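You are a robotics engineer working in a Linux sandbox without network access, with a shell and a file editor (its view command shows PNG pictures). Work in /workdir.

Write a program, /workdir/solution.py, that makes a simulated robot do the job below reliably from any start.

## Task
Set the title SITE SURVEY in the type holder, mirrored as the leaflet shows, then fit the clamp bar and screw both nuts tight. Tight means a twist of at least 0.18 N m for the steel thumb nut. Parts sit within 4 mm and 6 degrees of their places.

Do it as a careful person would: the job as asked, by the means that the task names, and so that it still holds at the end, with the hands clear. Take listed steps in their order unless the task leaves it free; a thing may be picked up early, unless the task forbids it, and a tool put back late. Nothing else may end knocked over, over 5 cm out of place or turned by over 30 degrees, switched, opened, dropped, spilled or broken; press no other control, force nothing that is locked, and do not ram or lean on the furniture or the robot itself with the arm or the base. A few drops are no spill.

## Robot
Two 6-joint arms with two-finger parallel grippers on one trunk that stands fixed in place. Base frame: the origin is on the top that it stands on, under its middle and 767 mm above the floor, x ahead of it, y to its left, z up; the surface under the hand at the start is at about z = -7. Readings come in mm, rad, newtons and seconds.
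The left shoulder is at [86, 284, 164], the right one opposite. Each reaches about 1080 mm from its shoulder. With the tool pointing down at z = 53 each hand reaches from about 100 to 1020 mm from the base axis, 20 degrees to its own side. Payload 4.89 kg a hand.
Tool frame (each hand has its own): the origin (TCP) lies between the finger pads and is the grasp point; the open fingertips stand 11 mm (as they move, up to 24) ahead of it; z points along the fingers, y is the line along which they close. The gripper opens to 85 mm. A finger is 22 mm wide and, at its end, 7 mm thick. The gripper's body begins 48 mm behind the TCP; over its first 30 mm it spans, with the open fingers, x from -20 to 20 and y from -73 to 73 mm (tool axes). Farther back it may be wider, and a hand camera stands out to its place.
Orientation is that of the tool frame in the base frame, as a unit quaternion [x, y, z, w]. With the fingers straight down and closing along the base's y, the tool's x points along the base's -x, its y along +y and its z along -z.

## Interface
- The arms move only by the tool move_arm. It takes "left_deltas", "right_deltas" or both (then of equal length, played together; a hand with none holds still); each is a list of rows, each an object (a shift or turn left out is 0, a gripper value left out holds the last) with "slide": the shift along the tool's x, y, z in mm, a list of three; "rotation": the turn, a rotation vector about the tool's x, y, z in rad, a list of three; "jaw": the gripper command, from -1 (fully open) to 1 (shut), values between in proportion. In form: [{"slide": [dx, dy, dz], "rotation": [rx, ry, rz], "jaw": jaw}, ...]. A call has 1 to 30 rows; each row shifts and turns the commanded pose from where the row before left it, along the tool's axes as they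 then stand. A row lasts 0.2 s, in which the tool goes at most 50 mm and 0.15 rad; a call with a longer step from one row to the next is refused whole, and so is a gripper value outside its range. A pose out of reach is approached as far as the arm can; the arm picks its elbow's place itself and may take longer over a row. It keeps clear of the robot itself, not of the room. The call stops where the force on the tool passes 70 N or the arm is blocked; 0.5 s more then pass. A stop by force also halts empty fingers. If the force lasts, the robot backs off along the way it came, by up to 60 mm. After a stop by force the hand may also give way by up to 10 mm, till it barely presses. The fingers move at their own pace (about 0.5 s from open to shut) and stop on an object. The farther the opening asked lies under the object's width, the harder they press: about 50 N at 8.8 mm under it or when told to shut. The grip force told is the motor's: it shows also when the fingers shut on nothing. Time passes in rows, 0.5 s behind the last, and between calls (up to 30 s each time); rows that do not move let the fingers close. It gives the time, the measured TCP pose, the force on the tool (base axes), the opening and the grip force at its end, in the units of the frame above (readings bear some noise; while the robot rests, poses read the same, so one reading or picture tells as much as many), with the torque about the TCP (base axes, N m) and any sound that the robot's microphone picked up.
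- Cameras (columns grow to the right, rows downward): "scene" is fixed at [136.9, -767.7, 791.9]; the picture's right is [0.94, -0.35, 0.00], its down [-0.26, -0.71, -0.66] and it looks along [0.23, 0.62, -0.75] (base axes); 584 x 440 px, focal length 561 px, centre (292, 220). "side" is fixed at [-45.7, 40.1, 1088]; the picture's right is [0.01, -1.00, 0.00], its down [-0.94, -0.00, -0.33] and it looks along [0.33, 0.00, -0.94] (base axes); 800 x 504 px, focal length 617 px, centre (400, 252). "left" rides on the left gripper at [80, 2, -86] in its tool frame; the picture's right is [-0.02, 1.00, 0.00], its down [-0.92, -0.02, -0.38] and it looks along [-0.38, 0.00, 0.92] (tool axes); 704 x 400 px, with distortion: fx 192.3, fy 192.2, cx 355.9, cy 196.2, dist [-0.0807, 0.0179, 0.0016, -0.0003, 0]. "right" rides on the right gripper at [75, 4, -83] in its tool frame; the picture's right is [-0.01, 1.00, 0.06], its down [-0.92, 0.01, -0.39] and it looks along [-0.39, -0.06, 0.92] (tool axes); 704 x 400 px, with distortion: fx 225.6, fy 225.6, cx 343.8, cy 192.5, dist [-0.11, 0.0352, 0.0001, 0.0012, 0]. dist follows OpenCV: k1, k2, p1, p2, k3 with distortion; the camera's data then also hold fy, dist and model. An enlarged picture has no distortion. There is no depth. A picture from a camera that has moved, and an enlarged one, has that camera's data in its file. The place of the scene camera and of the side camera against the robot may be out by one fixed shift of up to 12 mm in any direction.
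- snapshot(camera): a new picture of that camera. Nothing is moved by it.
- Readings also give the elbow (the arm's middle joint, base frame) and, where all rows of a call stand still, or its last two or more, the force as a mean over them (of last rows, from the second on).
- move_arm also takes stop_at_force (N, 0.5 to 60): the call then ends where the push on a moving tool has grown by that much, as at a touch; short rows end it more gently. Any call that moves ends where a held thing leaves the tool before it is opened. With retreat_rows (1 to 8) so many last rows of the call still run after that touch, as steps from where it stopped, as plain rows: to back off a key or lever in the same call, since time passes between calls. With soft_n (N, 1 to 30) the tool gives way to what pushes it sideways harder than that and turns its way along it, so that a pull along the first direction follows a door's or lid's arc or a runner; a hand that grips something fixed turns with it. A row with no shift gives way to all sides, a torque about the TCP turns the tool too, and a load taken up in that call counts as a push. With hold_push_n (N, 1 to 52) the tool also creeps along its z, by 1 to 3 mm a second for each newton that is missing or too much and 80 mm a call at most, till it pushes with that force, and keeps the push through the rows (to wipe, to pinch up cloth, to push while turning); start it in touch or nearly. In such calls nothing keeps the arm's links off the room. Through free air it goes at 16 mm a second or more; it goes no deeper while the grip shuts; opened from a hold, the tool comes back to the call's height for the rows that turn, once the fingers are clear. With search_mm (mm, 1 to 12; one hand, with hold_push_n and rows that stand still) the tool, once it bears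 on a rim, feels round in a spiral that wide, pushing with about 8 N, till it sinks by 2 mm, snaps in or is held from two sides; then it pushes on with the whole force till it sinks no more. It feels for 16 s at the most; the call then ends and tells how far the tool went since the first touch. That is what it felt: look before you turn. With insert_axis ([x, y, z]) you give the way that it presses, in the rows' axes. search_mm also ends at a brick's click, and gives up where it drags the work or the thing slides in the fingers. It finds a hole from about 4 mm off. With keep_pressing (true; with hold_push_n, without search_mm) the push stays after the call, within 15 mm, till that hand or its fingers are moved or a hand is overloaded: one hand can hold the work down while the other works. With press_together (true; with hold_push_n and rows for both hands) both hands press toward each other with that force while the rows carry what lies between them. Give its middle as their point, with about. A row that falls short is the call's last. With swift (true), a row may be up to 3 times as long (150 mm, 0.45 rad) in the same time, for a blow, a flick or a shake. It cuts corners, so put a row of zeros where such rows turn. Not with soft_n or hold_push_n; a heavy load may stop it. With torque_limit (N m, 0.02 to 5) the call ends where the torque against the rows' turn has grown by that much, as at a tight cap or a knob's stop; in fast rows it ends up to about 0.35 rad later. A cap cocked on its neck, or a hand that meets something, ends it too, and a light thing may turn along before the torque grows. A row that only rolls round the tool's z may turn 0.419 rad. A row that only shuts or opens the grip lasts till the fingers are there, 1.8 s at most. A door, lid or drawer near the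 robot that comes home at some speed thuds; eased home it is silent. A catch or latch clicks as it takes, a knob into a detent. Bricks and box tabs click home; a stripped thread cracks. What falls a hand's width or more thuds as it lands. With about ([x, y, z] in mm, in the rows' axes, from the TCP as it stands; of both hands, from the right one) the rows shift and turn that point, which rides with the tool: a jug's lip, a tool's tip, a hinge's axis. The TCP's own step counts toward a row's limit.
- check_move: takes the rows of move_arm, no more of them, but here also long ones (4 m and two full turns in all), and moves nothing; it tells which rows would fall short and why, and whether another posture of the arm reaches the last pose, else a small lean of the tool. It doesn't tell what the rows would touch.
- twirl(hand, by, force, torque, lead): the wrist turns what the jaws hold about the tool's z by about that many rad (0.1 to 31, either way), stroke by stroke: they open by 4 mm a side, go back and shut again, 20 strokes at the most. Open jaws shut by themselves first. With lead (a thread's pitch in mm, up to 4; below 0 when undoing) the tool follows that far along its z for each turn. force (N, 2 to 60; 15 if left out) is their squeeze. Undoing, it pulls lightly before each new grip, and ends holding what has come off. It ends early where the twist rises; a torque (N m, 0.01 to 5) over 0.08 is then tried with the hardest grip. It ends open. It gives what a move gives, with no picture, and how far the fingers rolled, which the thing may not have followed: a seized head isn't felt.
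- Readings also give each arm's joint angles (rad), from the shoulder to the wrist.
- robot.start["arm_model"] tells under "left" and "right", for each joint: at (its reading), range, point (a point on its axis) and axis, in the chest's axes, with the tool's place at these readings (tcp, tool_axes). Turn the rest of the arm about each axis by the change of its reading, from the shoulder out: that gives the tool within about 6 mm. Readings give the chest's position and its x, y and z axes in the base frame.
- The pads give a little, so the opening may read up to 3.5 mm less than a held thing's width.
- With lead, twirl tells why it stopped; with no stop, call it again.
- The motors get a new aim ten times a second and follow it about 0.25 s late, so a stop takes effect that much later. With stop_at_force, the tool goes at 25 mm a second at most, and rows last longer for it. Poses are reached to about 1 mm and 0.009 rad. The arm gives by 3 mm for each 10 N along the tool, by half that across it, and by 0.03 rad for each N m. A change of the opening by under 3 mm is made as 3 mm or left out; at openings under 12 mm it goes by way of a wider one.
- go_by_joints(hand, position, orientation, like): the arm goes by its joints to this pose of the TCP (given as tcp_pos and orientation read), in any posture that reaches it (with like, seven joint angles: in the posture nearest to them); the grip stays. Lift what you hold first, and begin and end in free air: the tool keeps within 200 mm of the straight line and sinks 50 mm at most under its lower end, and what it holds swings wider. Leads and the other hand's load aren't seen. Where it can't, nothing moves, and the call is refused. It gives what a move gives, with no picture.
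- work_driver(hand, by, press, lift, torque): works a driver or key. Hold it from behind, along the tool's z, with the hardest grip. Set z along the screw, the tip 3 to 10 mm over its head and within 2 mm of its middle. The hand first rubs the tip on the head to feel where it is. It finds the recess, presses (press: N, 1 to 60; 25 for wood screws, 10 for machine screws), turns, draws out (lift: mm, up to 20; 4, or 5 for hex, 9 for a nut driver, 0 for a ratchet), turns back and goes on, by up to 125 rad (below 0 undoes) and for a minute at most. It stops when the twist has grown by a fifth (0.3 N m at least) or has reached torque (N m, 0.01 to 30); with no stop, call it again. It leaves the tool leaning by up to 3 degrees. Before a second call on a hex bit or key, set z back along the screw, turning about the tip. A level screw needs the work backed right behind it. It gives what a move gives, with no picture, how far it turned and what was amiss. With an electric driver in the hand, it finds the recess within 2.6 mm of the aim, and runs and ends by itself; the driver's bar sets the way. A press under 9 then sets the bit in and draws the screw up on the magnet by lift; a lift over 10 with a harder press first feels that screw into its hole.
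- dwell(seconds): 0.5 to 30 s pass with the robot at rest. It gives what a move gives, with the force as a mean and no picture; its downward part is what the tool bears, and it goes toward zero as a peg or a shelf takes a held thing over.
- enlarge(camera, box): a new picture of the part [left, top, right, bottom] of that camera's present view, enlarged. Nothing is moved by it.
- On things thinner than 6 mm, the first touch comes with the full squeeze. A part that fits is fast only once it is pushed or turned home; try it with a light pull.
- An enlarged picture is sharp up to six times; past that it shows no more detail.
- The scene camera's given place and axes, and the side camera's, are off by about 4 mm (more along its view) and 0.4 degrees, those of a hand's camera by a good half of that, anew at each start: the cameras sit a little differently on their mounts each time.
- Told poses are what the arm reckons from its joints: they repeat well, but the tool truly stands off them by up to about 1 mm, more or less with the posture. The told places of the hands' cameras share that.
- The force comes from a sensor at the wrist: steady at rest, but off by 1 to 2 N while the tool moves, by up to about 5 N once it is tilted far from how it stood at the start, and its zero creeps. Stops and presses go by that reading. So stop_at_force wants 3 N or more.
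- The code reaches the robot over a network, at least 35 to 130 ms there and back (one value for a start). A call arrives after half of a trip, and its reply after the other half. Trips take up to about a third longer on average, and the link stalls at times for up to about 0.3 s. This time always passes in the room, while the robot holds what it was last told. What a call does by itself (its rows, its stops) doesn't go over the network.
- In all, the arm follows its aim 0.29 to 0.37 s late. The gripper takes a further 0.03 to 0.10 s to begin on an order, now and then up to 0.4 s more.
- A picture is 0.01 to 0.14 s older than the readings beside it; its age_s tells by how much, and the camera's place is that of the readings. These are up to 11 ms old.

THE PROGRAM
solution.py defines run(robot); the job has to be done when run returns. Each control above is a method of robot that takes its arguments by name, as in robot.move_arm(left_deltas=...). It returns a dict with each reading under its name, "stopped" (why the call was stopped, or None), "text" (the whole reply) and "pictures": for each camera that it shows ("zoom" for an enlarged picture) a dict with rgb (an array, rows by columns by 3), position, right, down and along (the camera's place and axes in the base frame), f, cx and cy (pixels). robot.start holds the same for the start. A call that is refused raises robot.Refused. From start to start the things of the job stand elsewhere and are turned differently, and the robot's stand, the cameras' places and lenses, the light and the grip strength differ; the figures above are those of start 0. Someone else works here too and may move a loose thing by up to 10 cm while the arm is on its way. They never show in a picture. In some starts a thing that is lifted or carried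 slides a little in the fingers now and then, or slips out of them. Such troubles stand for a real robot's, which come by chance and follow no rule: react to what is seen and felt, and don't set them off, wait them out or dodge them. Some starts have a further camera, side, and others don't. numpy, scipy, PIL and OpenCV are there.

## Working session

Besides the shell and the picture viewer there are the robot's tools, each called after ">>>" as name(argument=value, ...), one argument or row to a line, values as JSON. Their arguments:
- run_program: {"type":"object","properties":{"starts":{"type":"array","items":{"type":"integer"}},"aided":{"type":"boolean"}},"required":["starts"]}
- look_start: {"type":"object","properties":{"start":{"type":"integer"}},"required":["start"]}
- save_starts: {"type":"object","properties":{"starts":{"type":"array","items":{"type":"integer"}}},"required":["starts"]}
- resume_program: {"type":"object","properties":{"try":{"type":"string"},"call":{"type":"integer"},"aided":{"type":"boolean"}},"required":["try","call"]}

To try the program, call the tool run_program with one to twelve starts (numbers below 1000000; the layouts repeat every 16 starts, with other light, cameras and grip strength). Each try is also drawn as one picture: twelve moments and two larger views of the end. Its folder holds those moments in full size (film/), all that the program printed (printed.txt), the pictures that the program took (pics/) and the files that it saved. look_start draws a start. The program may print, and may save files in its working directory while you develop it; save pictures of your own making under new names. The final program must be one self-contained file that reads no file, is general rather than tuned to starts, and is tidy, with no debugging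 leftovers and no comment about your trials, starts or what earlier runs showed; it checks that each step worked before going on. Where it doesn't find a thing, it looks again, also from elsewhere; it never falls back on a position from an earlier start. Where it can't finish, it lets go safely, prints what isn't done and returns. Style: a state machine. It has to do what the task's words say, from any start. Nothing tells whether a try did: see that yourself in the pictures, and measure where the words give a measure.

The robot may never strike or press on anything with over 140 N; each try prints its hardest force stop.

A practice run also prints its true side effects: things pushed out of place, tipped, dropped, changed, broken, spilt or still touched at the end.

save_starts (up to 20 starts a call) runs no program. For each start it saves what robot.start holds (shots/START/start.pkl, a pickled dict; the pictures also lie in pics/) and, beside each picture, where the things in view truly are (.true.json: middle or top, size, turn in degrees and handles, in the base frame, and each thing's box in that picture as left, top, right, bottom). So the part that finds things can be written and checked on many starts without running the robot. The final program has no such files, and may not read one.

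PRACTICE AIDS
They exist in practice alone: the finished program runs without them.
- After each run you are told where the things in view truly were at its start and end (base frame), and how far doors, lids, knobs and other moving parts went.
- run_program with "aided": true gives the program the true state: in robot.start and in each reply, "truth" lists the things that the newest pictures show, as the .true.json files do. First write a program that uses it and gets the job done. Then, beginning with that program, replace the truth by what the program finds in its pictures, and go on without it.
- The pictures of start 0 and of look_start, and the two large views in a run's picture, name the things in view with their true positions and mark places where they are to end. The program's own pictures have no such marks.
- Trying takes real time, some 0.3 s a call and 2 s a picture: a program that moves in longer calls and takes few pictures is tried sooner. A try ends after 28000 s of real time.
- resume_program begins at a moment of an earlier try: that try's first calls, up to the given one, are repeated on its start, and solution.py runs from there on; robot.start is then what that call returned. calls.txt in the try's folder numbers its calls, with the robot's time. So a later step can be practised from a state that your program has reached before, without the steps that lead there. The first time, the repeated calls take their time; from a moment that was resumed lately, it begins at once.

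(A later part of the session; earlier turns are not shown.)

```bash
cd /workdir; cat dev/s0_head.py | head -60; cat dev/s5_bench.py
```

```text
"""Sets the title SITE SURVEY in the type holder, fits the clamp bar and tightens both nuts.

The hands' cameras map the desk, and each part is located by fitting a model of its edges to
close views. The state machine, Job, then fills the seats on the holder one after the other:

    PREPARE -> SURVEY -> CHOOSE -> FEEL -> CHOOSE
    CHOOSE -> PICK -> SET_PIECE -> VERIFY -> CHOOSE
                   -> FIT_BAR -> VERIFY -> CHOOSE
                   -> PLACE_NUT -> START_NUT -> RUN_DOWN -> TIGHTEN -> VERIFY -> CHOOSE
                   -> PUT_DOWN -> RECHECK -> CHOOSE   (to take a part anew)
    a setback in any of these -> RECOVER -> RECHECK -> CHOOSE
    all seats filled -> REVIEW -> LEAVE
    too many setbacks -> GIVE_UP -> LEAVE

Lengths are in mm and angles in degrees, but for what goes to the robot.
"""

import copy
import itertools
from collections import Counter
from contextlib import suppress
from dataclasses import dataclass, replace
from enum import Enum, auto
from functools import cached_property, lru_cache

import cv2
import numpy as np
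from scipy.spatial import cKDTree
from scipy.spatial.distance import cdist
from scipy.spatial.transform import Rotation

# ---------------------------------------------------------------- geometry

X, Y, Z = np.eye(3)
DOWN = np.diag([-1.0, 1.0, -1.0])


def unit(v):
    return v / np.maximum(np.linalg.norm(v, axis=-1, keepdims=True), 1e-9)


def turn(axis, degrees):
    return cv2.Rodrigues(unit(axis) * np.radians(degrees))[0]


def rotvec(rot):
    return Rotation.from_matrix(rot).as_rotvec()


def from_rotvec(v):
    return Rotation.from_rotvec(v).as_matrix()


def degrees_between(a, b):
    """The angle between two directions, or between two rotations."""
    if a.ndim == 2:
        return np.degrees(np.linalg.norm(rotvec(a.T @ b)))
    return np.degrees(np.arccos(np.clip(unit(a) @ unit(b), -1, 1)))




# ---------------------------------------------------------------- what is on the desk, and getting about on it

SCALES = np.arange(0.88, 1.13, 0.015)
SURE_FIT = {"holder": 0.45, "bar": 0.5, "nut": 0.6}


def sure_of(body, views):
    """Whether a fitted body really is what the views show."""
    if body.name in WIDTHS:
        return body.score > 0.65 and likeness(body, views) > -0.03
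    return body.score > SURE_FIT[body.name]


class Bench:
    """What the robot knows about the desk. One arm works at a time while the other is parked.

    seated counts the seats that are filled and loose lists the parts that lie about. blanks are
    places that were inspected in vain, and failed_poses those of the tool that led to a setback.
    """

    def __init__(self, robot):
        readings = dict(robot.start)
        self.arms = [Arm(robot, name, readings) for name in ("left", "right")]
        for arm, other in itertools.permutations(self.arms):
            arm.neighbour = other.links(other.park)
        self.desk = -7.0
        self.scale = None
        self.fixed = stand_points(self.arms)
        self.survey = None
        self.holder = None
        self.seated = 0
        self.loose = []
        self.blanks = []
        self.failed_poses = []

    def seat(self, index):
        """The part that belongs in this seat, as it would sit there."""
        name, place = SEATS[index]
        return Body(name, shape_of(name), Pose(self.holder.pose.rot, self.holder.world(place)), self.scale)

    def seated_parts(self):
        return [self.seat(index) for index in range(self.seated)]

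    def filled_holder(self):
        """The holder and the row in it, as one body."""
        return replace(self.holder, shape=holder_with_row(min(self.seated, len(TITLE))))

    def clamp(self):
        """The bar and the nuts, as far as they are fitted."""
        return self.seated_parts()[len(TITLE):]

    def things(self):
        return self.loose + ([self.holder, *self.seated_parts()] if self.holder else [])

    def things_near(self, point, radius):
        return [thing for thing in self.things() if thing.distance(point)[0] < radius]

    def missing(self):
        """How many of each part are still needed and not found."""
        return Counter(name for name, _ in SEATS[self.seated:]) - Counter(part.name for part in self.loose)

    def obstacles(self, things=None):
        things = self.things() if things is None else things
        return Obstacles(np.vstack([self.fixed, *(thing.points for thing in things)]), self.desk)

    def distrust(self, pose):
        """The cost of trying a pose that is like one that failed."""
        return sum(8 * np.exp(-degrees_between(pose.rot, failed.rot) / 30 - np.linalg.norm(pose.pos - failed.pos) / 30)
                   for failed in self.failed_poses)

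    # -------------------------------- moving

    def use(self, arm):
        if arm is not self.arm:
            self.travel(self.arm.park, OPEN)
            self.arm = arm
        return arm

    def routes(self, start, goal):
        """Lists of poses on the way, from the most direct to the most roundabout."""
        arm = self.arm

        def aside(pose, height, radius):
            outward = across(pose.pos - arm.base, Z)
            rise = max(0.0, self.desk + height - pose.pos[2])
            pos = pose.pos + rise * Z + unit(outward) * max(0.0, radius - np.linalg.norm(outward))
            return arm.posed(pos, pose.rot[:, 2], arm.roll(pose))

        yield []
        for height in (0, 100, 130, 180):
            middle = np.array([360, 150 * arm.side, self.desk + max(height, 80)])
            hub = [arm.posed(middle, -Z, arm.roll(pose)) for pose in (start, goal)]
            for radius, stops in ((0, []), (290, []), (350, []), (0, hub), (290, hub)):
                yield [aside(start, height, 0), aside(start, height, radius), *stops,
                       aside(goal, height, radius), aside(goal, height, 0)]

    def travel(self, goal, opening=None, load=None):
        """Takes the working arm to the goal by a way that is clear and that it can follow."""
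        arm, obstacles, start = self.arm, self.obstacles(), self.arm.pose

        def room(pose):
            return obstacles.room_to_pass(arm, pose, opening or arm.gap, load)

        enough, tight = min(14, room(start) - 1, room(goal) - 1), []
        for route in self.routes(start, goal):
            path = arm.path([*route, goal])
            if all(arm.reaches(pose, -3) for pose in path[1:]):
                least = min(map(room, path))
                if least < enough:
                    tight.append((least, path))
                elif arm.can_follow(path):
                    return arm.follow(path, opening)
        for least, path in sorted(tight, key=lambda pair: -pair[0]):
            if least > min(2, enough - 3) and arm.can_follow(path):
                return arm.follow(path, opening)
        self.failed_poses.append(goal)
        raise Setback(f"the {arm.name} arm has no clear way")

    # -------------------------------- looking

    def scan(self, shift):
        """Maps the desk from a row of stations high above it, set off by shift (mm)."""
        views = []
        for arm in sorted(self.arms, key=lambda arm: arm is not self.arm):
            self.use(arm)
            rot = upright(-90 * arm.side, 12)
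            for y in arm.side * (np.arange(510, -60, -90) + shift):
                self.travel(Pose(rot, np.array([380 - abs(shift), y, 330]) - rot @ arm.mount.pos), OPEN)
                arm.calibrate()
                for span in ((90, 400), (400, 790)):
                    views.append(arm.picture([(x, y + side, 0) for x in span for side in (-95, 95)], 0))
        self.survey = Survey(views, self.desk + 15)
        tall = tall_things(self.survey)
        self.fixed = np.vstack([stand_points(self.arms), tall])
        self.survey.rule_out(tall, 12)
        self.survey.rule_out(np.array([0 * X, *(arm.base for arm in self.arms)]), FOOT_RADIUS + 4)

    def look(self, point, radius, earlier):
        """A close view of the point, from another direction than the earlier views."""
        obstacles, options = self.obstacles(), []
        for arm, lean, height in itertools.product(self.arms, (0, 18, 34), (65, 115)):
            axis = turn(np.cross(Z, point - arm.base), lean) @ -Z
            for roll in range(-150, 151, 30):
                pose = arm.posed(point - height * axis, axis, roll)
                sight = pose(arm.mount.pos) - point
                novelty = min([38, *(degrees_between(sight, view.eye - point) for view in earlier)])
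                effort = degrees_between(arm.pose.rot, pose.rot) / 90 + lean / 8 + height / 12
                options.append((effort - novelty / 4 + self.arm_cost(arm, point), (arm, pose)))

        def surcharge(option):
            arm, pose = option
            if not arm.reaches(pose, 4):
                return np.inf
            return crowding(obstacles.room(arm, pose, OPEN) - 6) + self.distrust(pose)

        choice = cheapest(options, surcharge)
        if choice is None:
            raise Setback("no hand gets to look there")
        arm = self.use(choice[0])
        self.travel(choice[1], OPEN)
        return arm.picture(point, radius)

    def arm_cost(self, arm, point):
        beyond = -arm.side * point[1]
        return np.inf if beyond > 230 else max(0.0, beyond - 60) / 40 + 3.0 * (arm is not self.arm)

    def inspect_piece(self, guess):
        """Looks at the place from more and more sides till it is clear what piece lies there, if any."""
        place = guess.middle
        views, others = [self.look(place, 32, [])], self.things_near(place, 40)
        while len(views) < 4:
            views.append(self.look(place, 30, views))
            piece = identify(views, place, self.scale, others)
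            marks, yellow = likeness(piece, views), yellowness(piece)
            if marks < 0.2 and (piece.score < 0.38 + 0.05 * len(views) or yellow < 0.08):
                return None
            if piece.score > 0.62 and marks > 0.2 or piece.name == " " and piece.score > 0.85 and len(views) > 2:
                break
            place = (place + piece.middle) / 2
        if piece.corners[:, 2].min() < self.desk - 5 or any(other.distance(piece.middle)[0] < 2 for other in others):
            return None
        clear = piece.score > 0.76 and yellow > 0.6 if piece.name == " " else piece.score > 0.62 and marks > 0.035
        return piece if clear else replace(piece, name="unknown")

    def inspect_nut(self, guess):
        views, others = [], self.things_near(guess.middle, 40)
        for _ in range(2):
            views.append(self.look(guess.middle, 30, views))
        nut = locate(guess, views, (10, 10, 10), (4, 4, 0), others)
        if nut.score < 0.6:
            nut = best_of([nut, locate(guess, views, (10, 10, 10), (30, 30, 0), others)])
        nut = rated(levelled(nut), views, others)
        return nut if nut.score > 0.68 and yellowness(nut) < 0.4 else None

    def views_along(self, body):
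        """Close views of both ends of the holder or the bar, or as near to them as a hand gets."""
        views = []
        for end in sorted((-1, 1), key=lambda end: -self.arm.side * body.world(end * X)[1]):
            point = body.world(body.shape.middle + 88 * end * X)
            if min(np.linalg.norm(across(point - arm.base, Z)) for arm in self.arms) < 150:
                point = body.middle
            for index in range(2):
                views.append(self.look(point, 55, views[len(views) - index:]))
        return views

    def inspect_bar(self, guess):
        views, others = self.views_along(guess), self.things_near(guess.middle, 140)
        bar = locate(guess, views, (8, 10, 12), (35, 5, 2.5), others)
        bars = [rated(bar, views, others) for bar in (bar, locate(bar, views, (50, 2, 4), (3, 1, 1), others))]
        bar = best_of(bars)
        return replace(bar, views=()) if bar.score > 0.63 else None

    def inspect_holder(self, guess):
        """Finds the holder near the guess; the first look also settles its size and the height of the desk."""
        self.holder = guess
        views = self.views_along(guess)
        if self.scale is None:
            sizes = [search(replace(guess, scale=scale).turned(turn(Z, yaw)), views, 2.0, (10, 10, 14), (0, 0, 2.5))
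                     for scale in SCALES for yaw in (0, 180)]
            fits = [locate(sized, views, (3, 3, 3), (0, 0, 1), growth=0.015) for sized in ranked(sizes)[:6]]
        else:
            for span, angle in ((24, 14), (6, 2)):
                self.holder = locate(self.filled_holder(), views, (span, span, 0), (0, 0, angle), self.clamp())
            fits = [self.holder]
        holder = best_of([rated(replace(body, shape=HOLDER_ENDS), views, self.seated_parts()) for body in fits])
        self.holder = replace(holder, shape=HOLDER, views=()) if holder.score > 0.66 else None
        if self.holder:
            self.desk, self.scale = holder.pose.pos[2], holder.scale

    def feel_holder(self):
        """Touches the holder's ledge with the shut fingers, and sets its height between what is felt and seen."""
        pos = self.holder.world(np.array([50, STUDS[0, 1], LEDGE])) + (tip_ahead(0) - TIP_GIVE) * Z
        options = [(self.arm_cost(arm, pos) + abs(roll - arm.roll(arm.pose)) / 200, (arm, arm.posed(pos, -Z, roll)))
                   for arm in self.arms for roll in range(-150, 151, 30)]
        choice = cheapest(options, lambda option: self.seat_cost(*option))
        if choice is None:
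            raise Setback("no hand gets at the holder")
        arm, tool = self.use(choice[0]), choice[1]
        self.travel(tool.backed(HOVER), OPEN)
        self.track_holder([arm.picture(self.seat(0).middle, 55)])
        arm.move(tool.backed(7), step=5, opening=0, stop_at_force=7)
        met = arm.touch(tool.backed(-6), force=4)
        rise = arm.pose.pos[2] - pos[2]
        arm.move(tool.backed(HOVER), step=15, opening=OPEN)
        if not met or abs(rise) > 4.5:
            raise Setback("the holder is not as high as it looks")
        rise -= np.clip(rise / 2, -0.7, 0.7)
        self.holder = self.holder.at(self.holder.pose.shifted(rise * Z))
        self.desk += rise

    def inspect(self, guess):
        """Replaces a lead, or what is known of a loose part, by what its place shows now."""
        self.loose = [other for other in self.loose if other is not guess]
        part = {"bar": self.inspect_bar, "nut": self.inspect_nut}.get(guess.name, self.inspect_piece)(guess)
        if part:
            part.views = tuple(view.reduced(part.middle, 2.0) for view in part.views)
            self.loose.append(part)
            self.note(part)
        else:
            self.blanks.append(guess)

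    def pictures_of(self, part, margin=0):
        """Views of the part from where the hand is."""
        if part.name == "bar":
            return [self.arm.picture(part.world([[0, 0, 10], [125 * end, 0, 4]]), 16 + margin / 2) for end in (-1, 1)]
        return [self.arm.picture(part.middle, 24 + margin)]

    def track_holder(self, views, *loads):
        """Follows the holder, which is light enough to slide a little, and the end of the row in it."""
        seen = track(self.filled_holder(), views, (2, 2, 0, 0, 0, 0.7), (6, 6, 0), (0, 0, 4), [*self.clamp(), *loads])
        if not sure_of(seen, views):
            raise Setback("the holder is not where it was")
        self.holder = self.holder.at(seen.pose)
        if self.seated >= len(TITLE):
            others = [*self.seated_parts(), *loads]
            self.holder = refit(self.holder, views, (2.5, 0.6, 0, 0, 0, 0.3), others)
            studs = replace(self.holder, shape=HOLDER_STUDS)
            studs = refit(studs, views, (1.2, 1.2, 0, 0, 0, 0.3 * (len(views) > 1)), others)
            if studs.score > 0.6:
                self.holder = self.holder.at(studs.pose)

    def leads(self, name, shape, scales, yaws, count):
        """The places where the survey shows something like this shape."""
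        found, leads = [], []
        for scale in scales:
            for guess in self.survey.matches(Body(name, shape, Pose(pos=(self.desk + 3) * Z), scale), yaws, count):
                found.append(search(guess, self.survey.views_of(guess.points), 1.5, (6, 6, 12), (0, 0, 1.5)))
        for body in ranked(found):
            if all(np.hypot(*(body.middle - lead.middle)[:2]) > 15 for lead in leads):
                leads.append(body)
        return leads

    def likeliest(self, leads, count, margin):
        """The best leads within a margin of the desk's middle; those that were followed in vain count less."""

        def merit(lead):
            vain = sum(blank.name == lead.name and np.hypot(*(blank.middle - lead.middle)[:2]) < 15
                       for blank in self.blanks)
            return lead.score * 0.7 ** (vain + (off_middle(lead.middle) > 0))

        return sorted((lead for lead in leads if off_middle(lead.middle) <= margin), key=merit, reverse=True)[:count]

    def find_holder(self, margin):
        scales = [self.scale] if self.scale else SCALES[::2]
        for lead in self.likeliest(self.leads("holder", HOLDER, scales, range(0, 360, 3), 4), 2, margin):
            self.inspect_holder(lead.at(lead.pose.shifted((self.desk - lead.pose.pos[2]) * Z)))
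            if self.holder:
                return
            self.blanks.append(lead)

    def find_parts(self, margin, afresh):
        """Follows the survey's leads to the bar, the nuts and the type pieces that are still missing.

        A missing piece may have been taken for another part; afresh has them all inspected anew.
        """
        scales, pieces_missing = [self.scale], set(TITLE) & set(self.missing())
        if pieces_missing:
            self.loose = [part for part in self.loose if part.name != "unknown" and not afresh]
        for thing in self.things():
            self.note(thing)
        if "bar" in self.missing():
            self.follow_up(self.likeliest(self.leads("bar", BAR, scales, range(0, 180, 2), 6), 2, margin), {"bar"})
        if "nut" in self.missing():
            self.follow_up(self.likeliest(self.leads("nut", NUT, scales, [0], 24), 6, margin), {"nut"})
        if pieces_missing:
            spots = [spot for spot in self.survey.brass_spots(0.27) if not off_middle(spot.middle)]
            self.follow_up(sorted(spots, key=lambda spot: -self.arm.side * spot.middle[1]))
            self.follow_up(self.likeliest(self.survey.brass_spots(0.12), 8 if margin else 3, margin), set(TITLE))

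    def follow_up(self, leads, wanted=None):
        """Inspects the leads, all of them or till nothing of what is wanted is missing."""
        for lead in leads:
            if wanted and not wanted & set(self.missing()):
                return
            try:
                if lead.name != "unknown" or self.survey.has_brass(lead.middle):
                    self.inspect(lead)
            except Setback as setback:
                print(f"A place could not be inspected: {setback}.")

    def note(self, thing):
        """Keeps a thing that is known from turning up as a lead."""
        if thing is not self.holder:
            self.survey.rule_out(np.vstack([thing.points, (thing.points + thing.middle) / 2]), 6)

    # -------------------------------- choosing

    def seat_cost(self, arm, tool):
        """The cost of working at the holder with the tool at this pose."""
        if not all(arm.reaches(pose, 4) for pose in (tool, tool.backed(HOVER))):
            return np.inf
        return crowding(self.obstacles([]).room(arm, tool, 35))

    def strokes(self, arm, pos):
        """The roomiest way to turn a nut with the tool at pos: its cost, where a stroke starts and its degrees."""
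        costs = {yaw: self.seat_cost(arm, Pose(upright(yaw), pos)) for yaw in range(0, 360, 10)}
        options = [(max(costs[(yaw - by) % 360] for by in range(-20, stroke + 30, 10)) + extra
                    + abs(arm.roll(Pose(upright(yaw), pos)) - arm.roll(arm.pose)) / 400, upright(yaw), stroke)
                   for yaw in costs for stroke, extra in ((130, 0), (90, 2), (50, 5))]
        return min(options, key=lambda option: option[0])

    def grasps(self, part):
        """The ways to take the part toward the next seat, each with a cost."""
        seat, options = self.seat(self.seated), []
        holds, width = seating_holds(part)
        pairs = list(itertools.product(self.arms, holds))
        costs = [self.strokes(arm, seat.pose(hold.pos))[0] if part.name == "nut"
                 else self.seat_cost(arm, seat.pose @ hold) for arm, hold in pairs]
        for (arm, hold), cost in zip(pairs, costs):
            if cost < np.inf and degrees_between(part.up, Z) < 45:
                options += [(cost - min(costs), Grasp(arm, alike, hold, width, width)) for alike in variants(part)]
        for arm, (rest, steps) in itertools.product(self.arms, rests_of(part)):
            options += [(5 * steps + cost, Grasp(arm, part, hold, width, width, rest))
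                        for hold, width, cost in shifting_holds(arm, part, rest)]
        return [(cost + extra, replace(grasp, opening=grasp.width + play))
                for cost, grasp in options for play, extra in ((14, 0.0), (6, 1.0))]

    def grasp_cost(self, grasp, obstacles):
        """The cost of getting the hand to the grasp."""
        arm, tool, hover = grasp.arm, grasp.tool, grasp.tool.backed(HOVER)
        if not (arm.reaches(tool, 4) and arm.reaches(hover, 4)):
            return np.inf
        if arm.bodies(tool, grasp.opening)[0].corners[:, 2].min() < self.desk:
            return np.inf
        stages = (hover, grasp.opening), (tool, grasp.opening), (tool, grasp.width)
        room = min(obstacles.room(arm, pose, gap) for pose, gap in stages)
        return crowding(room) + self.distrust(tool) + self.distrust(hover)

    def plan_grasp(self, part, may_shift):
        obstacles = self.obstacles([thing for thing in self.things() if thing is not part])
        options = [(cost + self.arm_cost(grasp.arm, part.middle) / 2, grasp) for cost, grasp in self.grasps(part)
                   if may_shift or grasp.rest is None]
        grasp = cheapest(options, lambda grasp: self.grasp_cost(grasp, obstacles) + 6 * roughness(grasp))
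        if grasp is None:
            raise Setback(f"no hand gets at the {words_for(part.name)}")
        return grasp

    def plan_rest(self, load, rest):
        """The tool's pose that puts the load on a clear patch of the desk, with the axis rest up.

        The patch and the turn are such that the next grasp there takes the part a step further.
        """
        arm, obstacles, options = self.arm, self.obstacles(), []
        lying = load.at(Pose(swing(nearest_rest(arm, load, rest), Z)))
        lying = lying.at(lying.pose.shifted(-np.r_[lying.middle[:2], lying.corners[:, 2].min()]))
        onward = [grasp for cost, grasp in self.grasps(lying) if grasp.opening > grasp.width + 10
                  and (cost < 2 if rest[2] > 0.7 else grasp.rest[2] > 0.7)]
        spots = at_height(grid(20, 140, 400) + (360, 0), self.desk)
        spots = spots[(np.linalg.norm(across(spots - arm.base, Z), axis=1) > 295) & (arm.side * spots[:, 1] > -120)]
        for yaw in range(0, 360, 30):
            turned = lying.at(Pose(turn(Z, yaw)) @ lying.pose)
            outline = spots[:, None] + turned.points[::7]
            tool = turned.pose @ load.pose.inverse()
            apart = obstacles.tree.query(outline)[0].min(1)
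            effort = np.linalg.norm(spots - arm.pose.pos, axis=1) + degrees_between(tool.rot, arm.pose.rot)
            costs = 12 * self.survey.untidiness(outline).max(1) + 40 * np.exp(-apart / 14) + effort / 200
            options += [(cost, tool.shifted(spot)) for cost, spot in zip(costs, spots)]

        def leads_on(grasp, place):
            grasp = replace(grasp, part=grasp.part.at(place @ grasp.part.pose))
            return (self.arm_cost(grasp.arm, place.pos) < 5 and grasp.arm.reaches(grasp.tool, 14)
                    and self.grasp_cost(grasp, obstacles) < 1)

        def surcharge(tool):
            poses = tool, tool.shifted(HOVER * Z), tool.backed(HOVER)
            if not all(arm.reaches(pose, 10) for pose in poses):
                return np.inf
            cost = crowding(min(obstacles.room(arm, pose, arm.gap + 14) for pose in poses) - 6)
            place = tool @ load.pose @ lying.pose.inverse()
            if cost < np.inf and onward and not any(leads_on(grasp, place) for grasp in onward):
                cost += 4
            return cost + self.distrust(poses[1]) + (abs(arm.roll(tool) - arm.roll(arm.pose)) > 190)

        tool = cheapest(options, surcharge)
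        if tool is None:
            raise Setback("there is no clear patch to put a part on")
        return tool
```

>>> run_program(
  starts=[1104,1105,1106,1107,1108,1109,1110,1111,1112,1101],
)

```text
start 1104: the program ran to its end; ended at 1388 s after 881 calls; force stops 0; side effects: none; picture: runs/040_start1104/film.png
truly, at the start (base frame, mm): type holder middle [351.0, -40.0, 7.0], turned 1.0 degrees; brass letter s middle [211.0, 250.0, 4.0], turned 68.0 degrees; brass letter i middle [301.0, -372.0, 10.0], turned 57.0 degrees; brass letter t middle [410.0, 184.0, 11.0], turned -3.0 degrees; brass letter e middle [227.0, 121.0, 4.0], turned 14.0 degrees; brass space middle [402.0, -296.0, 9.0], turned 56.0 degrees; brass letter s middle [414.0, 262.0, 11.0], turned 35.0 degrees; brass letter u middle [391.0, 289.0, 11.0], turned 8.0 degrees; brass letter r middle [364.0, -480.0, 4.0], turned -12.0 degrees; brass letter v middle [222.0, 313.0, 4.0], turned 40.0 degrees; brass letter e middle [187.0, -419.0, 10.0], turned -156.0 degrees; brass letter y middle [373.0, 76.0, 4.0], turned 2.0 degrees; clamp bar middle [218.0, -205.0, 6.0], turned -24.0 degrees; steel thumb nut middle [351.0, -326.0, 4.0], turned 63.0 degrees; steel thumb nut middle [210.0, -321.0, 4.0], turned 116.0 degrees; type leaflet middle [628.0, -186.0, 120.0], turned -93.0 degrees
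truly, at the end (base frame, mm): type holder middle [350.0, -42.0, 7.0], turned 1.0 degrees; brass letter s middle [361.0, -34.0, 15.0], turned 1.0 degrees; brass letter i middle [411.0, -32.0, 15.0], turned -179.0 degrees; brass letter t middle [399.0, -33.0, 15.0], turned 1.0 degrees; brass letter e middle [385.0, -33.0, 15.0], turned 1.0 degrees; brass space middle [373.0, -33.0, 13.0], turned 1.0 degrees; brass letter s middle [422.0, -32.0, 15.0], turned 1.0 degrees; brass letter u middle [347.0, -34.0, 15.0], turned 1.0 degrees; brass letter r middle [331.0, -34.0, 15.0], turned 1.0 degrees; brass letter v middle [315.0, -34.0, 15.0], turned 1.0 degrees; brass letter e middle [299.0, -35.0, 15.0], turned 1.0 degrees; brass letter y middle [284.0, -35.0, 15.0], turned 1.0 degrees; clamp bar middle [350.0, -56.0, 16.0], turned -179.0 degrees; steel thumb nut middle [243.0, -58.0, 20.0], turned -136.0 degrees; steel thumb nut middle [458.0, -54.0, 20.0], turned -124.0 degrees; clamp board middle [321.0, -343.0, -1.0], turned -94.0 degrees
truly, parts that move: punch lever turns from 0 (shut) to 25 (open) degrees: -0 at the start, -0 to -0 on the way, -0 at the end
The title is set and clamped.

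start 1105: the program ran to its end; ended at 1576 s after 921 calls; force stops 1, the hardest at 70 N; side effects: none; picture: runs/040_start1105/film.png
truly, at the start (base frame, mm): type holder middle [393.0, 100.0, 9.0], turned 155.0 degrees; brass letter s middle [388.0, 240.0, 13.0], turned 105.0 degrees; brass letter i middle [454.0, -171.0, 13.0], turned 146.0 degrees; brass letter t middle [527.0, 279.0, 6.0], turned -43.0 degrees; brass letter e middle [477.0, 250.0, 13.0], turned -170.0 degrees; brass space middle [397.0, -217.0, 11.0], turned 166.0 degrees; brass letter s middle [495.0, 370.0, 13.0], turned 164.0 degrees; brass letter u middle [236.0, 359.0, 6.0], turned 81.0 degrees; brass letter r middle [240.0, -344.0, 13.0], turned 180.0 degrees; brass letter v middle [321.0, 436.0, 13.0], turned -47.0 degrees; brass letter e middle [427.0, -255.0, 13.0], turned -33.0 degrees; brass letter y middle [273.0, 277.0, 13.0], turned 53.0 degrees; clamp bar middle [295.0, -305.0, 18.0], turned 174.0 degrees; steel thumb nut middle [227.0, -252.0, 6.0], turned 20.0 degrees; steel thumb nut middle [415.0, -151.0, 6.0], turned 164.0 degrees; type leaflet middle [684.0, 60.0, 118.0], turned -103.0 degrees
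truly, at the end (base frame, mm): type holder middle [393.0, 99.0, 9.0], turned 155.0 degrees; brass letter s middle [378.0, 97.0, 18.0], turned 155.0 degrees; brass letter i middle [327.0, 120.0, 18.0], turned 155.0 degrees; brass letter t middle [339.0, 114.0, 18.0], turned 155.0 degrees; brass letter e middle [354.0, 108.0, 18.0], turned 155.0 degrees; brass space middle [366.0, 102.0, 17.0], turned -25.0 degrees; brass letter s middle [316.0, 125.0, 18.0], turned 155.0 degrees; brass letter u middle [392.0, 90.0, 18.0], turned 155.0 degrees; brass letter r middle [409.0, 83.0, 18.0], turned 155.0 degrees; brass letter v middle [425.0, 75.0, 18.0], turned 155.0 degrees; brass letter e middle [441.0, 68.0, 18.0], turned 155.0 degrees; brass letter y middle [457.0, 60.0, 18.0], turned 155.0 degrees; clamp bar middle [399.0, 114.0, 19.0], turned 155.0 degrees; steel thumb nut middle [509.0, 64.0, 24.0], turned 13.0 degrees; steel thumb nut middle [289.0, 165.0, 24.0], turned -175.0 degrees; brass letter n middle [466.0, 379.0, 12.0], turned -96.0 degrees
truly, parts that move: old report foot prong turns from 0 (shut) to 90 (open) degrees: 90 at the start, 90 to 90 on the way, 90 at the end
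A place could not be inspected: no hand gets to look there.
The letter S sits badly in the fingers and is taken anew.
SET_PIECE: the left arm stopped: stopped in row 5 (left hand): the held thing left the tool; the commanded pose is now the measured one.
A place could not be inspected: no hand gets to look there.
The title is set and clamped.

start 1106: the program ran to its end; ended at 1417 s after 834 calls; force stops 0; side effects: none; picture: runs/040_start1106/film.png
truly, at the start (base frame, mm): type holder middle [369.0, -101.0, 7.0], turned 176.0 degrees; brass letter s middle [307.0, 337.0, 11.0], turned -84.0 degrees; brass letter i middle [481.0, -230.0, 11.0], turned -85.0 degrees; brass letter t middle [459.0, 241.0, 5.0], turned -43.0 degrees; brass letter e middle [290.0, 129.0, 11.0], turned 107.0 degrees; brass space middle [393.0, -200.0, 9.0], turned 51.0 degrees; brass letter s middle [472.0, 183.0, 5.0], turned -20.0 degrees; brass letter u middle [201.0, 92.0, 2.0], turned 51.0 degrees; brass letter r middle [188.0, -256.0, 5.0], turned -143.0 degrees; brass letter v middle [163.0, 154.0, 5.0], turned -121.0 degrees; brass letter e middle [345.0, -247.0, 11.0], turned -30.0 degrees; brass letter y middle [326.0, 198.0, 11.0], turned 79.0 degrees; clamp bar middle [346.0, -420.0, 8.0], turned 120.0 degrees; steel thumb nut middle [290.0, -215.0, 5.0], turned -40.0 degrees; steel thumb nut middle [464.0, -295.0, 5.0], turned 108.0 degrees; pencil middle [611.0, 375.0, 67.0], turned -22.0 degrees
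truly, at the end (base frame, mm): type holder middle [363.0, -101.0, 7.0], turned 176.0 degrees; brass letter s middle [292.0, -104.0, 15.0], turned 176.0 degrees; brass letter i middle [303.0, -105.0, 15.0], turned 176.0 degrees; brass letter t middle [315.0, -106.0, 15.0], turned 176.0 degrees; brass letter e middle [328.0, -107.0, 15.0], turned 176.0 degrees; brass space middle [340.0, -107.0, 14.0], turned -4.0 degrees; brass letter s middle [352.0, -108.0, 15.0], turned 176.0 degrees; brass letter u middle [366.0, -109.0, 15.0], turned 176.0 degrees; brass letter r middle [381.0, -110.0, 15.0], turned 176.0 degrees; brass letter v middle [397.0, -111.0, 15.0], turned 176.0 degrees; brass letter e middle [413.0, -112.0, 15.0], turned 176.0 degrees; brass letter y middle [428.0, -114.0, 15.0], turned 176.0 degrees; clamp bar middle [364.0, -87.0, 16.0], turned 176.0 degrees; steel thumb nut middle [470.0, -95.0, 20.0], turned -168.0 degrees; steel thumb nut middle [258.0, -80.0, 20.0], turned -12.0 degrees; brass letter n middle [382.0, 315.0, 12.0], turned -86.0 degrees
truly, parts that move: old report foot prong turns from 0 (shut) to 90 (open) degrees: 90 at the start, 90 to 90 on the way, 90 at the end
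The letter S sits badly in the fingers and is taken anew.
The letter I sits badly in the fingers and is taken anew.
The title is set and clamped.

start 1107: the program ran to its end; ended at 1143 s after 725 calls; force stops 0; side effects: none; picture: runs/040_start1107/film.png
truly, at the start (base frame, mm): type holder middle [349.0, 26.0, 6.0], turned 1.0 degrees; brass letter s middle [485.0, 224.0, 3.0], turned -124.0 degrees; brass letter i middle [410.0, -230.0, 9.0], turned -141.0 degrees; brass letter t middle [495.0, 161.0, 3.0], turned 178.0 degrees; brass letter e middle [290.0, -248.0, 9.0], turned 103.0 degrees; brass space middle [333.0, 370.0, 8.0], turned 88.0 degrees; brass letter s middle [383.0, 163.0, 9.0], turned -109.0 degrees; brass letter u middle [181.0, 287.0, 3.0], turned 12.0 degrees; brass letter r middle [330.0, -178.0, 3.0], turned -90.0 degrees; brass letter v middle [353.0, -376.0, 9.0], turned 106.0 degrees; brass letter e middle [384.0, -177.0, 3.0], turned -177.0 degrees; brass letter y middle [362.0, -288.0, 9.0], turned -31.0 degrees; clamp bar middle [292.0, 218.0, 12.0], turned 80.0 degrees; steel thumb nut middle [413.0, 297.0, 3.0], turned 122.0 degrees; steel thumb nut middle [344.0, 159.0, 3.0], turned 102.0 degrees; pencil middle [634.0, 404.0, 72.0], turned -8.0 degrees
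truly, at the end (base frame, mm): type holder middle [348.0, 27.0, 6.0], turned 1.0 degrees; brass letter s middle [360.0, 35.0, 14.0], turned 1.0 degrees; brass letter i middle [409.0, 35.0, 14.0], turned -179.0 degrees; brass letter t middle [397.0, 35.0, 14.0], turned 1.0 degrees; brass letter e middle [383.0, 35.0, 14.0], turned 1.0 degrees; brass space middle [371.0, 35.0, 13.0], turned -179.0 degrees; brass letter s middle [420.0, 35.0, 14.0], turned 1.0 degrees; brass letter u middle [345.0, 35.0, 14.0], turned 1.0 degrees; brass letter r middle [329.0, 35.0, 14.0], turned 1.0 degrees; brass letter v middle [313.0, 34.0, 14.0], turned 1.0 degrees; brass letter e middle [297.0, 34.0, 14.0], turned 1.0 degrees; brass letter y middle [281.0, 34.0, 14.0], turned 1.0 degrees; clamp bar middle [348.0, 13.0, 15.0], turned 1.0 degrees; steel thumb nut middle [240.0, 12.0, 19.0], turned 60.0 degrees; steel thumb nut middle [457.0, 14.0, 19.0], turned 97.0 degrees; punch lever middle [262.0, 704.0, 104.0], turned to -0.0 degrees (shut 0.0, open 25.0)
truly, parts that move: punch lever turns from 0 (shut) to 25 (open) degrees: -0 at the start, -0 to -0 on the way, -0 at the end
The title is set and clamped.

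start 1108: the program ran to its end; ended at 1365 s after 822 calls; force stops 1, the hardest at 70 N; side effects: none; picture: runs/040_start1108/film.png
truly, at the start (base frame, mm): type holder middle [314.0, 27.0, 8.0], turned -46.0 degrees; brass letter s middle [239.0, 323.0, 12.0], turned 6.0 degrees; brass letter i middle [360.0, -379.0, 6.0], turned 37.0 degrees; brass letter t middle [442.0, 165.0, 6.0], turned -39.0 degrees; brass letter e middle [430.0, 230.0, 6.0], turned 1.0 degrees; brass space middle [451.0, -269.0, 10.0], turned -58.0 degrees; brass letter s middle [265.0, -286.0, 12.0], turned 162.0 degrees; brass letter u middle [143.0, 277.0, 6.0], turned 2.0 degrees; brass letter r middle [167.0, -294.0, 6.0], turned -82.0 degrees; brass letter v middle [290.0, 335.0, 12.0], turned 26.0 degrees; brass letter e middle [281.0, 280.0, 12.0], turned 28.0 degrees; brass letter y middle [235.0, 252.0, 12.0], turned -143.0 degrees; clamp bar middle [307.0, -339.0, 17.0], turned -172.0 degrees; steel thumb nut middle [264.0, -191.0, 5.0], turned 59.0 degrees; steel thumb nut middle [301.0, -382.0, -1.0], turned 38.0 degrees; type leaflet middle [614.0, 65.0, 137.0], turned -95.0 degrees
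truly, at the end (base frame, mm): type holder middle [319.0, 24.0, 8.0], turned -46.0 degrees; brass letter s middle [378.0, -25.0, 17.0], turned -46.0 degrees; brass letter i middle [369.0, -17.0, 17.0], turned -46.0 degrees; brass letter t middle [361.0, -7.0, 17.0], turned -46.0 degrees; brass letter e middle [287.0, 69.0, 17.0], turned -46.0 degrees; brass space middle [341.0, 12.0, 15.0], turned -46.0 degrees; brass letter s middle [333.0, 21.0, 17.0], turned -46.0 degrees; brass letter u middle [322.0, 32.0, 17.0], turned -46.0 degrees; brass letter r middle [310.0, 44.0, 17.0], turned -46.0 degrees; brass letter v middle [298.0, 57.0, 17.0], turned -46.0 degrees; brass letter e middle [350.0, 3.0, 17.0], turned -46.0 degrees; brass letter y middle [275.0, 81.0, 17.0], turned -46.0 degrees; clamp bar middle [308.0, 14.0, 18.0], turned -46.0 degrees; steel thumb nut middle [228.0, 96.0, 22.0], turned 45.0 degrees; steel thumb nut middle [387.0, -69.0, 22.0], turned 51.0 degrees; brass letter n middle [324.0, 389.0, 12.0], turned -75.0 degrees
truly, parts that move: old report foot prong turns from 0 (shut) to 90 (open) degrees: 90 at the start, 90 to 90 on the way, 90 at the end; old report foot prong root turns from 0 (shut) to 75 (open) degrees: -0 at the start, -0 to -0 on the way, -0 at the end
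The letter E sits badly in the fingers and is taken anew.
The title is set and clamped.

start 1109: the program ran to its end; ended at 651 s after 522 calls; force stops 0; side effects: sheet was pushed out of place; sheet was pushed out of place; th board b was pushed out of place; picture: runs/040_start1109/film.png
truly, at the start (base frame, mm): type holder middle [331.0, 72.0, 8.0], turned -126.0 degrees; brass letter s middle [433.0, 390.0, 6.0], turned -72.0 degrees; brass letter i middle [289.0, -105.0, 6.0], turned -104.0 degrees; brass letter t middle [498.0, -335.0, 12.0], turned 4.0 degrees; brass letter e middle [248.0, 235.0, 12.0], turned -3.0 degrees; brass space middle [403.0, -150.0, 10.0], turned -111.0 degrees; brass letter s middle [158.0, 231.0, 6.0], turned 173.0 degrees; brass letter u middle [155.0, 177.0, 6.0], turned -36.0 degrees; brass letter r middle [410.0, 287.0, 12.0], turned 47.0 degrees; brass letter v middle [364.0, 346.0, 12.0], turned 84.0 degrees; brass letter e middle [356.0, -178.0, 12.0], turned 102.0 degrees; brass letter y middle [185.0, 394.0, 12.0], turned 74.0 degrees; clamp bar middle [388.0, -309.0, 17.0], turned 5.0 degrees; steel thumb nut middle [255.0, -166.0, 5.0], turned -74.0 degrees; steel thumb nut middle [193.0, -122.0, -1.0], turned -146.0 degrees; type leaflet middle [626.0, 33.0, 129.0], turned -73.0 degrees
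truly, at the end (base frame, mm): type holder middle [248.0, 59.0, 8.0], turned -93.0 degrees; brass letter s middle [252.0, -21.0, 17.0], turned -93.0 degrees; brass letter i middle [253.0, -9.0, 17.0], turned 87.0 degrees; brass letter t middle [254.0, 5.0, 17.0], turned -93.0 degrees; brass letter e middle [254.0, 20.0, 17.0], turned -93.0 degrees; brass space middle [255.0, 33.0, 16.0], turned 87.0 degrees; brass letter s middle [256.0, 46.0, 17.0], turned -93.0 degrees; brass letter u middle [499.0, 380.0, 6.0], turned -30.0 degrees; brass letter r middle [410.0, 287.0, 12.0], turned 47.0 degrees; brass letter v middle [364.0, 347.0, 12.0], turned 84.0 degrees; brass letter e middle [355.0, -300.0, 12.0], turned 84.0 degrees; brass letter y middle [184.0, 394.0, 12.0], turned 74.0 degrees; clamp bar middle [350.0, -422.0, 10.0], turned -6.0 degrees; steel thumb nut middle [263.0, -259.0, 5.0], turned -91.0 degrees; steel thumb nut middle [193.0, -122.0, -1.0], turned -146.0 degrees; brass letter n middle [349.0, 429.0, 10.0], turned -80.0 degrees
A place could not be inspected: the right arm has no clear way.
A place could not be inspected: the right arm has no clear way.
A place could not be inspected: the right arm has no clear way.
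A place could not be inspected: the right arm has no clear way.
A place could not be inspected: the right arm has no clear way.
A place could not be inspected: the right arm has no clear way.
A place could not be inspected: no hand gets to look there.
A place could not be inspected: the right arm has no clear way.
A place could not be inspected: the right arm has no clear way.
A place could not be inspected: the right arm has no clear way.
A place could not be inspected: the right arm has no clear way.
A place could not be inspected: the right arm has no clear way.
A place could not be inspected: the right arm has no clear way.
A place could not be inspected: the right arm has no clear way.
A place could not be inspected: the right arm has no clear way.
A place could not be inspected: the right arm has no clear way.
A place could not be inspected: the right arm has no clear way.
A place could not be inspected: the right arm has no clear way.
A place could not be inspected: the right arm has no clear way.
A place could not be inspected: the right arm has no clear way.
A place could not be inspected: the right arm has no clear way.
SURVEY: the right arm has no clear way.
RECHECK: the right arm has no clear way.
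SET_PIECE: the left arm has no clear way.
PICK: the left arm has no clear way.
RECHECK: the left arm has no clear way.
RECHECK: the left arm has no clear way.
RECHECK: the left arm has no clear way.
RECHECK: the left arm has no clear way.
RECHECK: the left arm has no clear way.
RECHECK: the left arm has no clear way.
RECHECK: the left arm has no clear way.
RECHECK: the left arm has no clear way.
RECHECK: the left arm has no clear way.
RECHECK: the left arm has no clear way.
RECHECK: the left arm has no clear way.
RECHECK: the left arm has no clear way.
RECHECK: the left arm has no clear way.
Not in place: letter U, letter R, letter V, letter E, letter Y, clamp bar, thumb nut, thumb nut

start 1110: the program ran to its end; ended at 1409 s after 874 calls; force stops 0; side effects: none; picture: runs/040_start1110/film.png
truly, at the start (base frame, mm): type holder middle [356.0, 22.0, 11.0], turned -179.0 degrees; brass letter s middle [220.0, 346.0, 9.0], turned -124.0 degrees; brass letter i middle [481.0, -215.0, 15.0], turned -156.0 degrees; brass letter t middle [402.0, -307.0, 15.0], turned -121.0 degrees; brass letter e middle [481.0, 183.0, 15.0], turned -92.0 degrees; brass space middle [349.0, -306.0, 13.0], turned -41.0 degrees; brass letter s middle [341.0, 309.0, 15.0], turned -102.0 degrees; brass letter u middle [365.0, 416.0, 9.0], turned 135.0 degrees; brass letter r middle [382.0, -216.0, 15.0], turned -45.0 degrees; brass letter v middle [502.0, 252.0, 13.0], turned 134.0 degrees; brass letter e middle [431.0, 289.0, 15.0], turned -132.0 degrees; brass letter y middle [357.0, 187.0, 15.0], turned -42.0 degrees; clamp bar middle [186.0, -308.0, 14.0], turned 168.0 degrees; steel thumb nut middle [183.0, -150.0, 3.0], turned -72.0 degrees;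 steel thumb nut middle [381.0, -361.0, 9.0], turned -28.0 degrees; brass letter o middle [451.0, 200.0, 16.0], turned -93.0 degrees
truly, at the end (base frame, mm): type holder middle [355.0, 20.0, 11.0], turned -179.0 degrees; brass letter s middle [282.0, 11.0, 20.0], turned -179.0 degrees; brass letter i middle [293.0, 11.0, 20.0], turned -179.0 degrees; brass letter t middle [306.0, 11.0, 20.0], turned -179.0 degrees; brass letter e middle [406.0, 13.0, 20.0], turned -179.0 degrees; brass space middle [332.0, 12.0, 18.0], turned 1.0 degrees; brass letter s middle [343.0, 12.0, 20.0], turned -179.0 degrees; brass letter u middle [358.0, 12.0, 20.0], turned -179.0 degrees; brass letter r middle [374.0, 12.0, 20.0], turned -179.0 degrees; brass letter v middle [391.0, 13.0, 20.0], turned -179.0 degrees; brass letter e middle [320.0, 11.0, 20.0], turned -179.0 degrees; brass letter y middle [422.0, 13.0, 20.0], turned -179.0 degrees; clamp bar middle [354.0, 34.0, 21.0], turned -179.0 degrees; steel thumb nut middle [246.0, 32.0, 24.0], turned 96.0 degrees; steel thumb nut middle [463.0, 36.0, 24.0], turned -173.0 degrees; brass letter n middle [457.0, 332.0, 14.0], turned -91.0 degrees
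truly, parts that move: old report foot prong turns from 0 (shut) to 90 (open) degrees: 90 at the start, 90 to 90 on the way, 90 at the end; old report foot prong root turns from 0 (shut) to 75 (open) degrees: -0 at the start, -0 to -0 on the way, -0 at the end
PICK: the left arm stopped: stopped in row 3 (left hand): the held thing left the tool; the commanded pose is now the measured one.
The letter U sits badly in the fingers and is taken anew.
The title is set and clamped.

start 1111: the program ran to its end; ended at 1155 s after 747 calls; force stops 0; side effects: none; picture: runs/040_start1111/film.png
truly, at the start (base frame, mm): type holder middle [360.0, 3.0, 8.0], turned -11.0 degrees; brass letter s middle [271.0, 426.0, 5.0], turned -178.0 degrees; brass letter i middle [477.0, -162.0, 5.0], turned 145.0 degrees; brass letter t middle [533.0, 224.0, 5.0], turned 107.0 degrees; brass letter e middle [367.0, -250.0, 11.0], turned 153.0 degrees; brass space middle [272.0, 216.0, 9.0], turned 155.0 degrees; brass letter s middle [236.0, 186.0, 5.0], turned 23.0 degrees; brass letter u middle [551.0, 356.0, 5.0], turned 49.0 degrees; brass letter r middle [392.0, 314.0, 11.0], turned -106.0 degrees; brass letter v middle [406.0, -262.0, 11.0], turned -16.0 degrees; brass letter e middle [224.0, -336.0, 11.0], turned -104.0 degrees; brass letter y middle [302.0, 245.0, 11.0], turned -94.0 degrees; clamp bar middle [403.0, -366.0, 16.0], turned -50.0 degrees; steel thumb nut middle [302.0, -261.0, 5.0], turned 103.0 degrees; steel thumb nut middle [184.0, -179.0, -2.0], turned -50.0 degrees; old report foot prong middle [585.0, -543.0, 3.0], turned to 90.0 degrees (shut 0.0, open 90.0)
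truly, at the end (base frame, mm): type holder middle [360.0, 2.0, 8.0], turned -11.0 degrees; brass letter s middle [437.0, -5.0, 16.0], turned -11.0 degrees; brass letter i middle [425.0, -2.0, 16.0], turned 169.0 degrees; brass letter t middle [412.0, 0.0, 16.0], turned -11.0 degrees; brass letter e middle [398.0, 3.0, 16.0], turned -11.0 degrees; brass space middle [385.0, 6.0, 14.0], turned 169.0 degrees; brass letter s middle [373.0, 8.0, 16.0], turned -11.0 degrees; brass letter u middle [358.0, 11.0, 16.0], turned -11.0 degrees; brass letter r middle [341.0, 14.0, 16.0], turned -11.0 degrees; brass letter v middle [324.0, 18.0, 16.0], turned -11.0 degrees; brass letter e middle [308.0, 21.0, 16.0], turned -11.0 degrees; brass letter y middle [291.0, 24.0, 16.0], turned -11.0 degrees; clamp bar middle [357.0, -13.0, 17.0], turned 169.0 degrees; steel thumb nut middle [244.0, 10.0, 21.0], turned -54.0 degrees; steel thumb nut middle [470.0, -35.0, 21.0], turned 130.0 degrees; brass letter n middle [466.0, 353.0, 11.0], turned -97.0 degrees
truly, parts that move: old report foot prong turns from 0 (shut) to 90 (open) degrees: 90 at the start, 90 to 90 on the way, 90 at the end
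PICK: the letter V is not where it was.
The title is set and clamped.

start 1112: the program ran to its end; ended at 1307 s after 771 calls; force stops 0; side effects: none; picture: runs/040_start1112/film.png
truly, at the start (base frame, mm): type holder middle [318.0, -25.0, 7.0], turned -46.0 degrees; brass letter s middle [386.0, -238.0, 11.0], turned 172.0 degrees; brass letter i middle [500.0, -332.0, 11.0], turned -67.0 degrees; brass letter t middle [307.0, 225.0, 11.0], turned -174.0 degrees; brass letter e middle [310.0, 323.0, 11.0], turned 2.0 degrees; brass space middle [340.0, 280.0, 9.0], turned -85.0 degrees; brass letter s middle [516.0, 307.0, 4.0], turned 130.0 degrees; brass letter u middle [219.0, 333.0, 4.0], turned -180.0 degrees; brass letter r middle [198.0, -290.0, 4.0], turned 122.0 degrees; brass letter v middle [469.0, 254.0, 11.0], turned 74.0 degrees; brass letter e middle [469.0, -271.0, 11.0], turned -102.0 degrees; brass letter y middle [265.0, 284.0, 11.0], turned -127.0 degrees; clamp bar middle [390.0, -422.0, 14.0], turned 167.0 degrees; steel thumb nut middle [426.0, -348.0, 4.0], turned -51.0 degrees; steel thumb nut middle [465.0, -379.0, 4.0], turned 116.0 degrees; pencil middle [799.0, 373.0, 65.0], turned -2.0 degrees
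truly, at the end (base frame, mm): type holder middle [317.0, -26.0, 7.0], turned -46.0 degrees; brass letter s middle [332.0, -30.0, 16.0], turned -46.0 degrees; brass letter i middle [370.0, -70.0, 16.0], turned -46.0 degrees; brass letter t middle [361.0, -60.0, 16.0], turned -46.0 degrees; brass letter e middle [350.0, -49.0, 16.0], turned -46.0 degrees; brass space middle [341.0, -39.0, 14.0], turned 134.0 degrees; brass letter s middle [379.0, -79.0, 16.0], turned -46.0 degrees; brass letter u middle [320.0, -18.0, 16.0], turned -46.0 degrees; brass letter r middle [308.0, -5.0, 16.0], turned -46.0 degrees; brass letter v middle [295.0, 8.0, 16.0], turned -46.0 degrees; brass letter e middle [284.0, 21.0, 16.0], turned -46.0 degrees; brass letter y middle [271.0, 34.0, 16.0], turned -46.0 degrees; clamp bar middle [305.0, -37.0, 17.0], turned -46.0 degrees; steel thumb nut middle [389.0, -125.0, 21.0], turned 131.0 degrees; steel thumb nut middle [221.0, 50.0, 21.0], turned -23.0 degrees; clamp board middle [374.0, -306.0, -1.0], turned -103.0 degrees
The letter E sits badly in the fingers and is taken anew.
The letter U sits badly in the fingers and is taken anew.
The title is set and clamped.

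start 1101: the program ran to its end; ended at 1553 s after 903 calls; force stops 0; side effects: none; picture: runs/040_start1101/film.png
truly, at the start (base frame, mm): type holder middle [383.0, 25.0, 11.0], turned -119.0 degrees; brass letter s middle [195.0, 277.0, 8.0], turned -75.0 degrees; brass letter i middle [527.0, -369.0, 8.0], turned 45.0 degrees; brass letter t middle [207.0, 421.0, 7.0], turned 4.0 degrees; brass letter e middle [496.0, 217.0, 4.0], turned -27.0 degrees; brass space middle [272.0, -293.0, 12.0], turned -96.0 degrees; brass letter s middle [411.0, 446.0, 8.0], turned -107.0 degrees; brass letter u middle [483.0, 328.0, 8.0], turned 29.0 degrees; brass letter r middle [256.0, 161.0, 14.0], turned -98.0 degrees; brass letter v middle [422.0, -183.0, 14.0], turned -18.0 degrees; brass letter e middle [325.0, -299.0, 14.0], turned -67.0 degrees; brass letter y middle [195.0, 142.0, 8.0], turned 171.0 degrees; clamp bar middle [381.0, -387.0, 12.0], turned -86.0 degrees; steel thumb nut middle [405.0, -168.0, 8.0], turned 50.0 degrees; steel thumb nut middle [246.0, -195.0, 8.0], turned -55.0 degrees; pencil middle [633.0, 425.0, 76.0], turned 32.0 degrees
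truly, at the end (base frame, mm): type holder middle [381.0, 23.0, 11.0], turned -119.0 degrees; brass letter s middle [382.0, 9.0, 19.0], turned -119.0 degrees; brass letter i middle [357.0, -36.0, 19.0], turned 61.0 degrees; brass letter t middle [363.0, -25.0, 19.0], turned -119.0 degrees; brass letter e middle [370.0, -12.0, 19.0], turned -119.0 degrees; brass space middle [376.0, -2.0, 17.0], turned 61.0 degrees; brass letter s middle [352.0, -46.0, 19.0], turned -119.0 degrees; brass letter u middle [390.0, 22.0, 19.0], turned -119.0 degrees; brass letter r middle [398.0, 36.0, 19.0], turned -119.0 degrees; brass letter v middle [406.0, 51.0, 19.0], turned -119.0 degrees; brass letter e middle [414.0, 65.0, 19.0], turned -119.0 degrees; brass letter y middle [422.0, 79.0, 19.0], turned -119.0 degrees; clamp bar middle [368.0, 31.0, 20.0], turned 61.0 degrees; steel thumb nut middle [423.0, 127.0, 24.0], turned -6.0 degrees; steel thumb nut middle [314.0, -67.0, 24.0], turned -101.0 degrees; brass letter n middle [403.0, 380.0, 14.0], turned -80.0 degrees
truly, parts that move: old report foot prong turns from 0 (shut) to 90 (open) degrees: 90 at the start, 90 to 90 on the way, 90 at the end
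The title is set and clamped.
```

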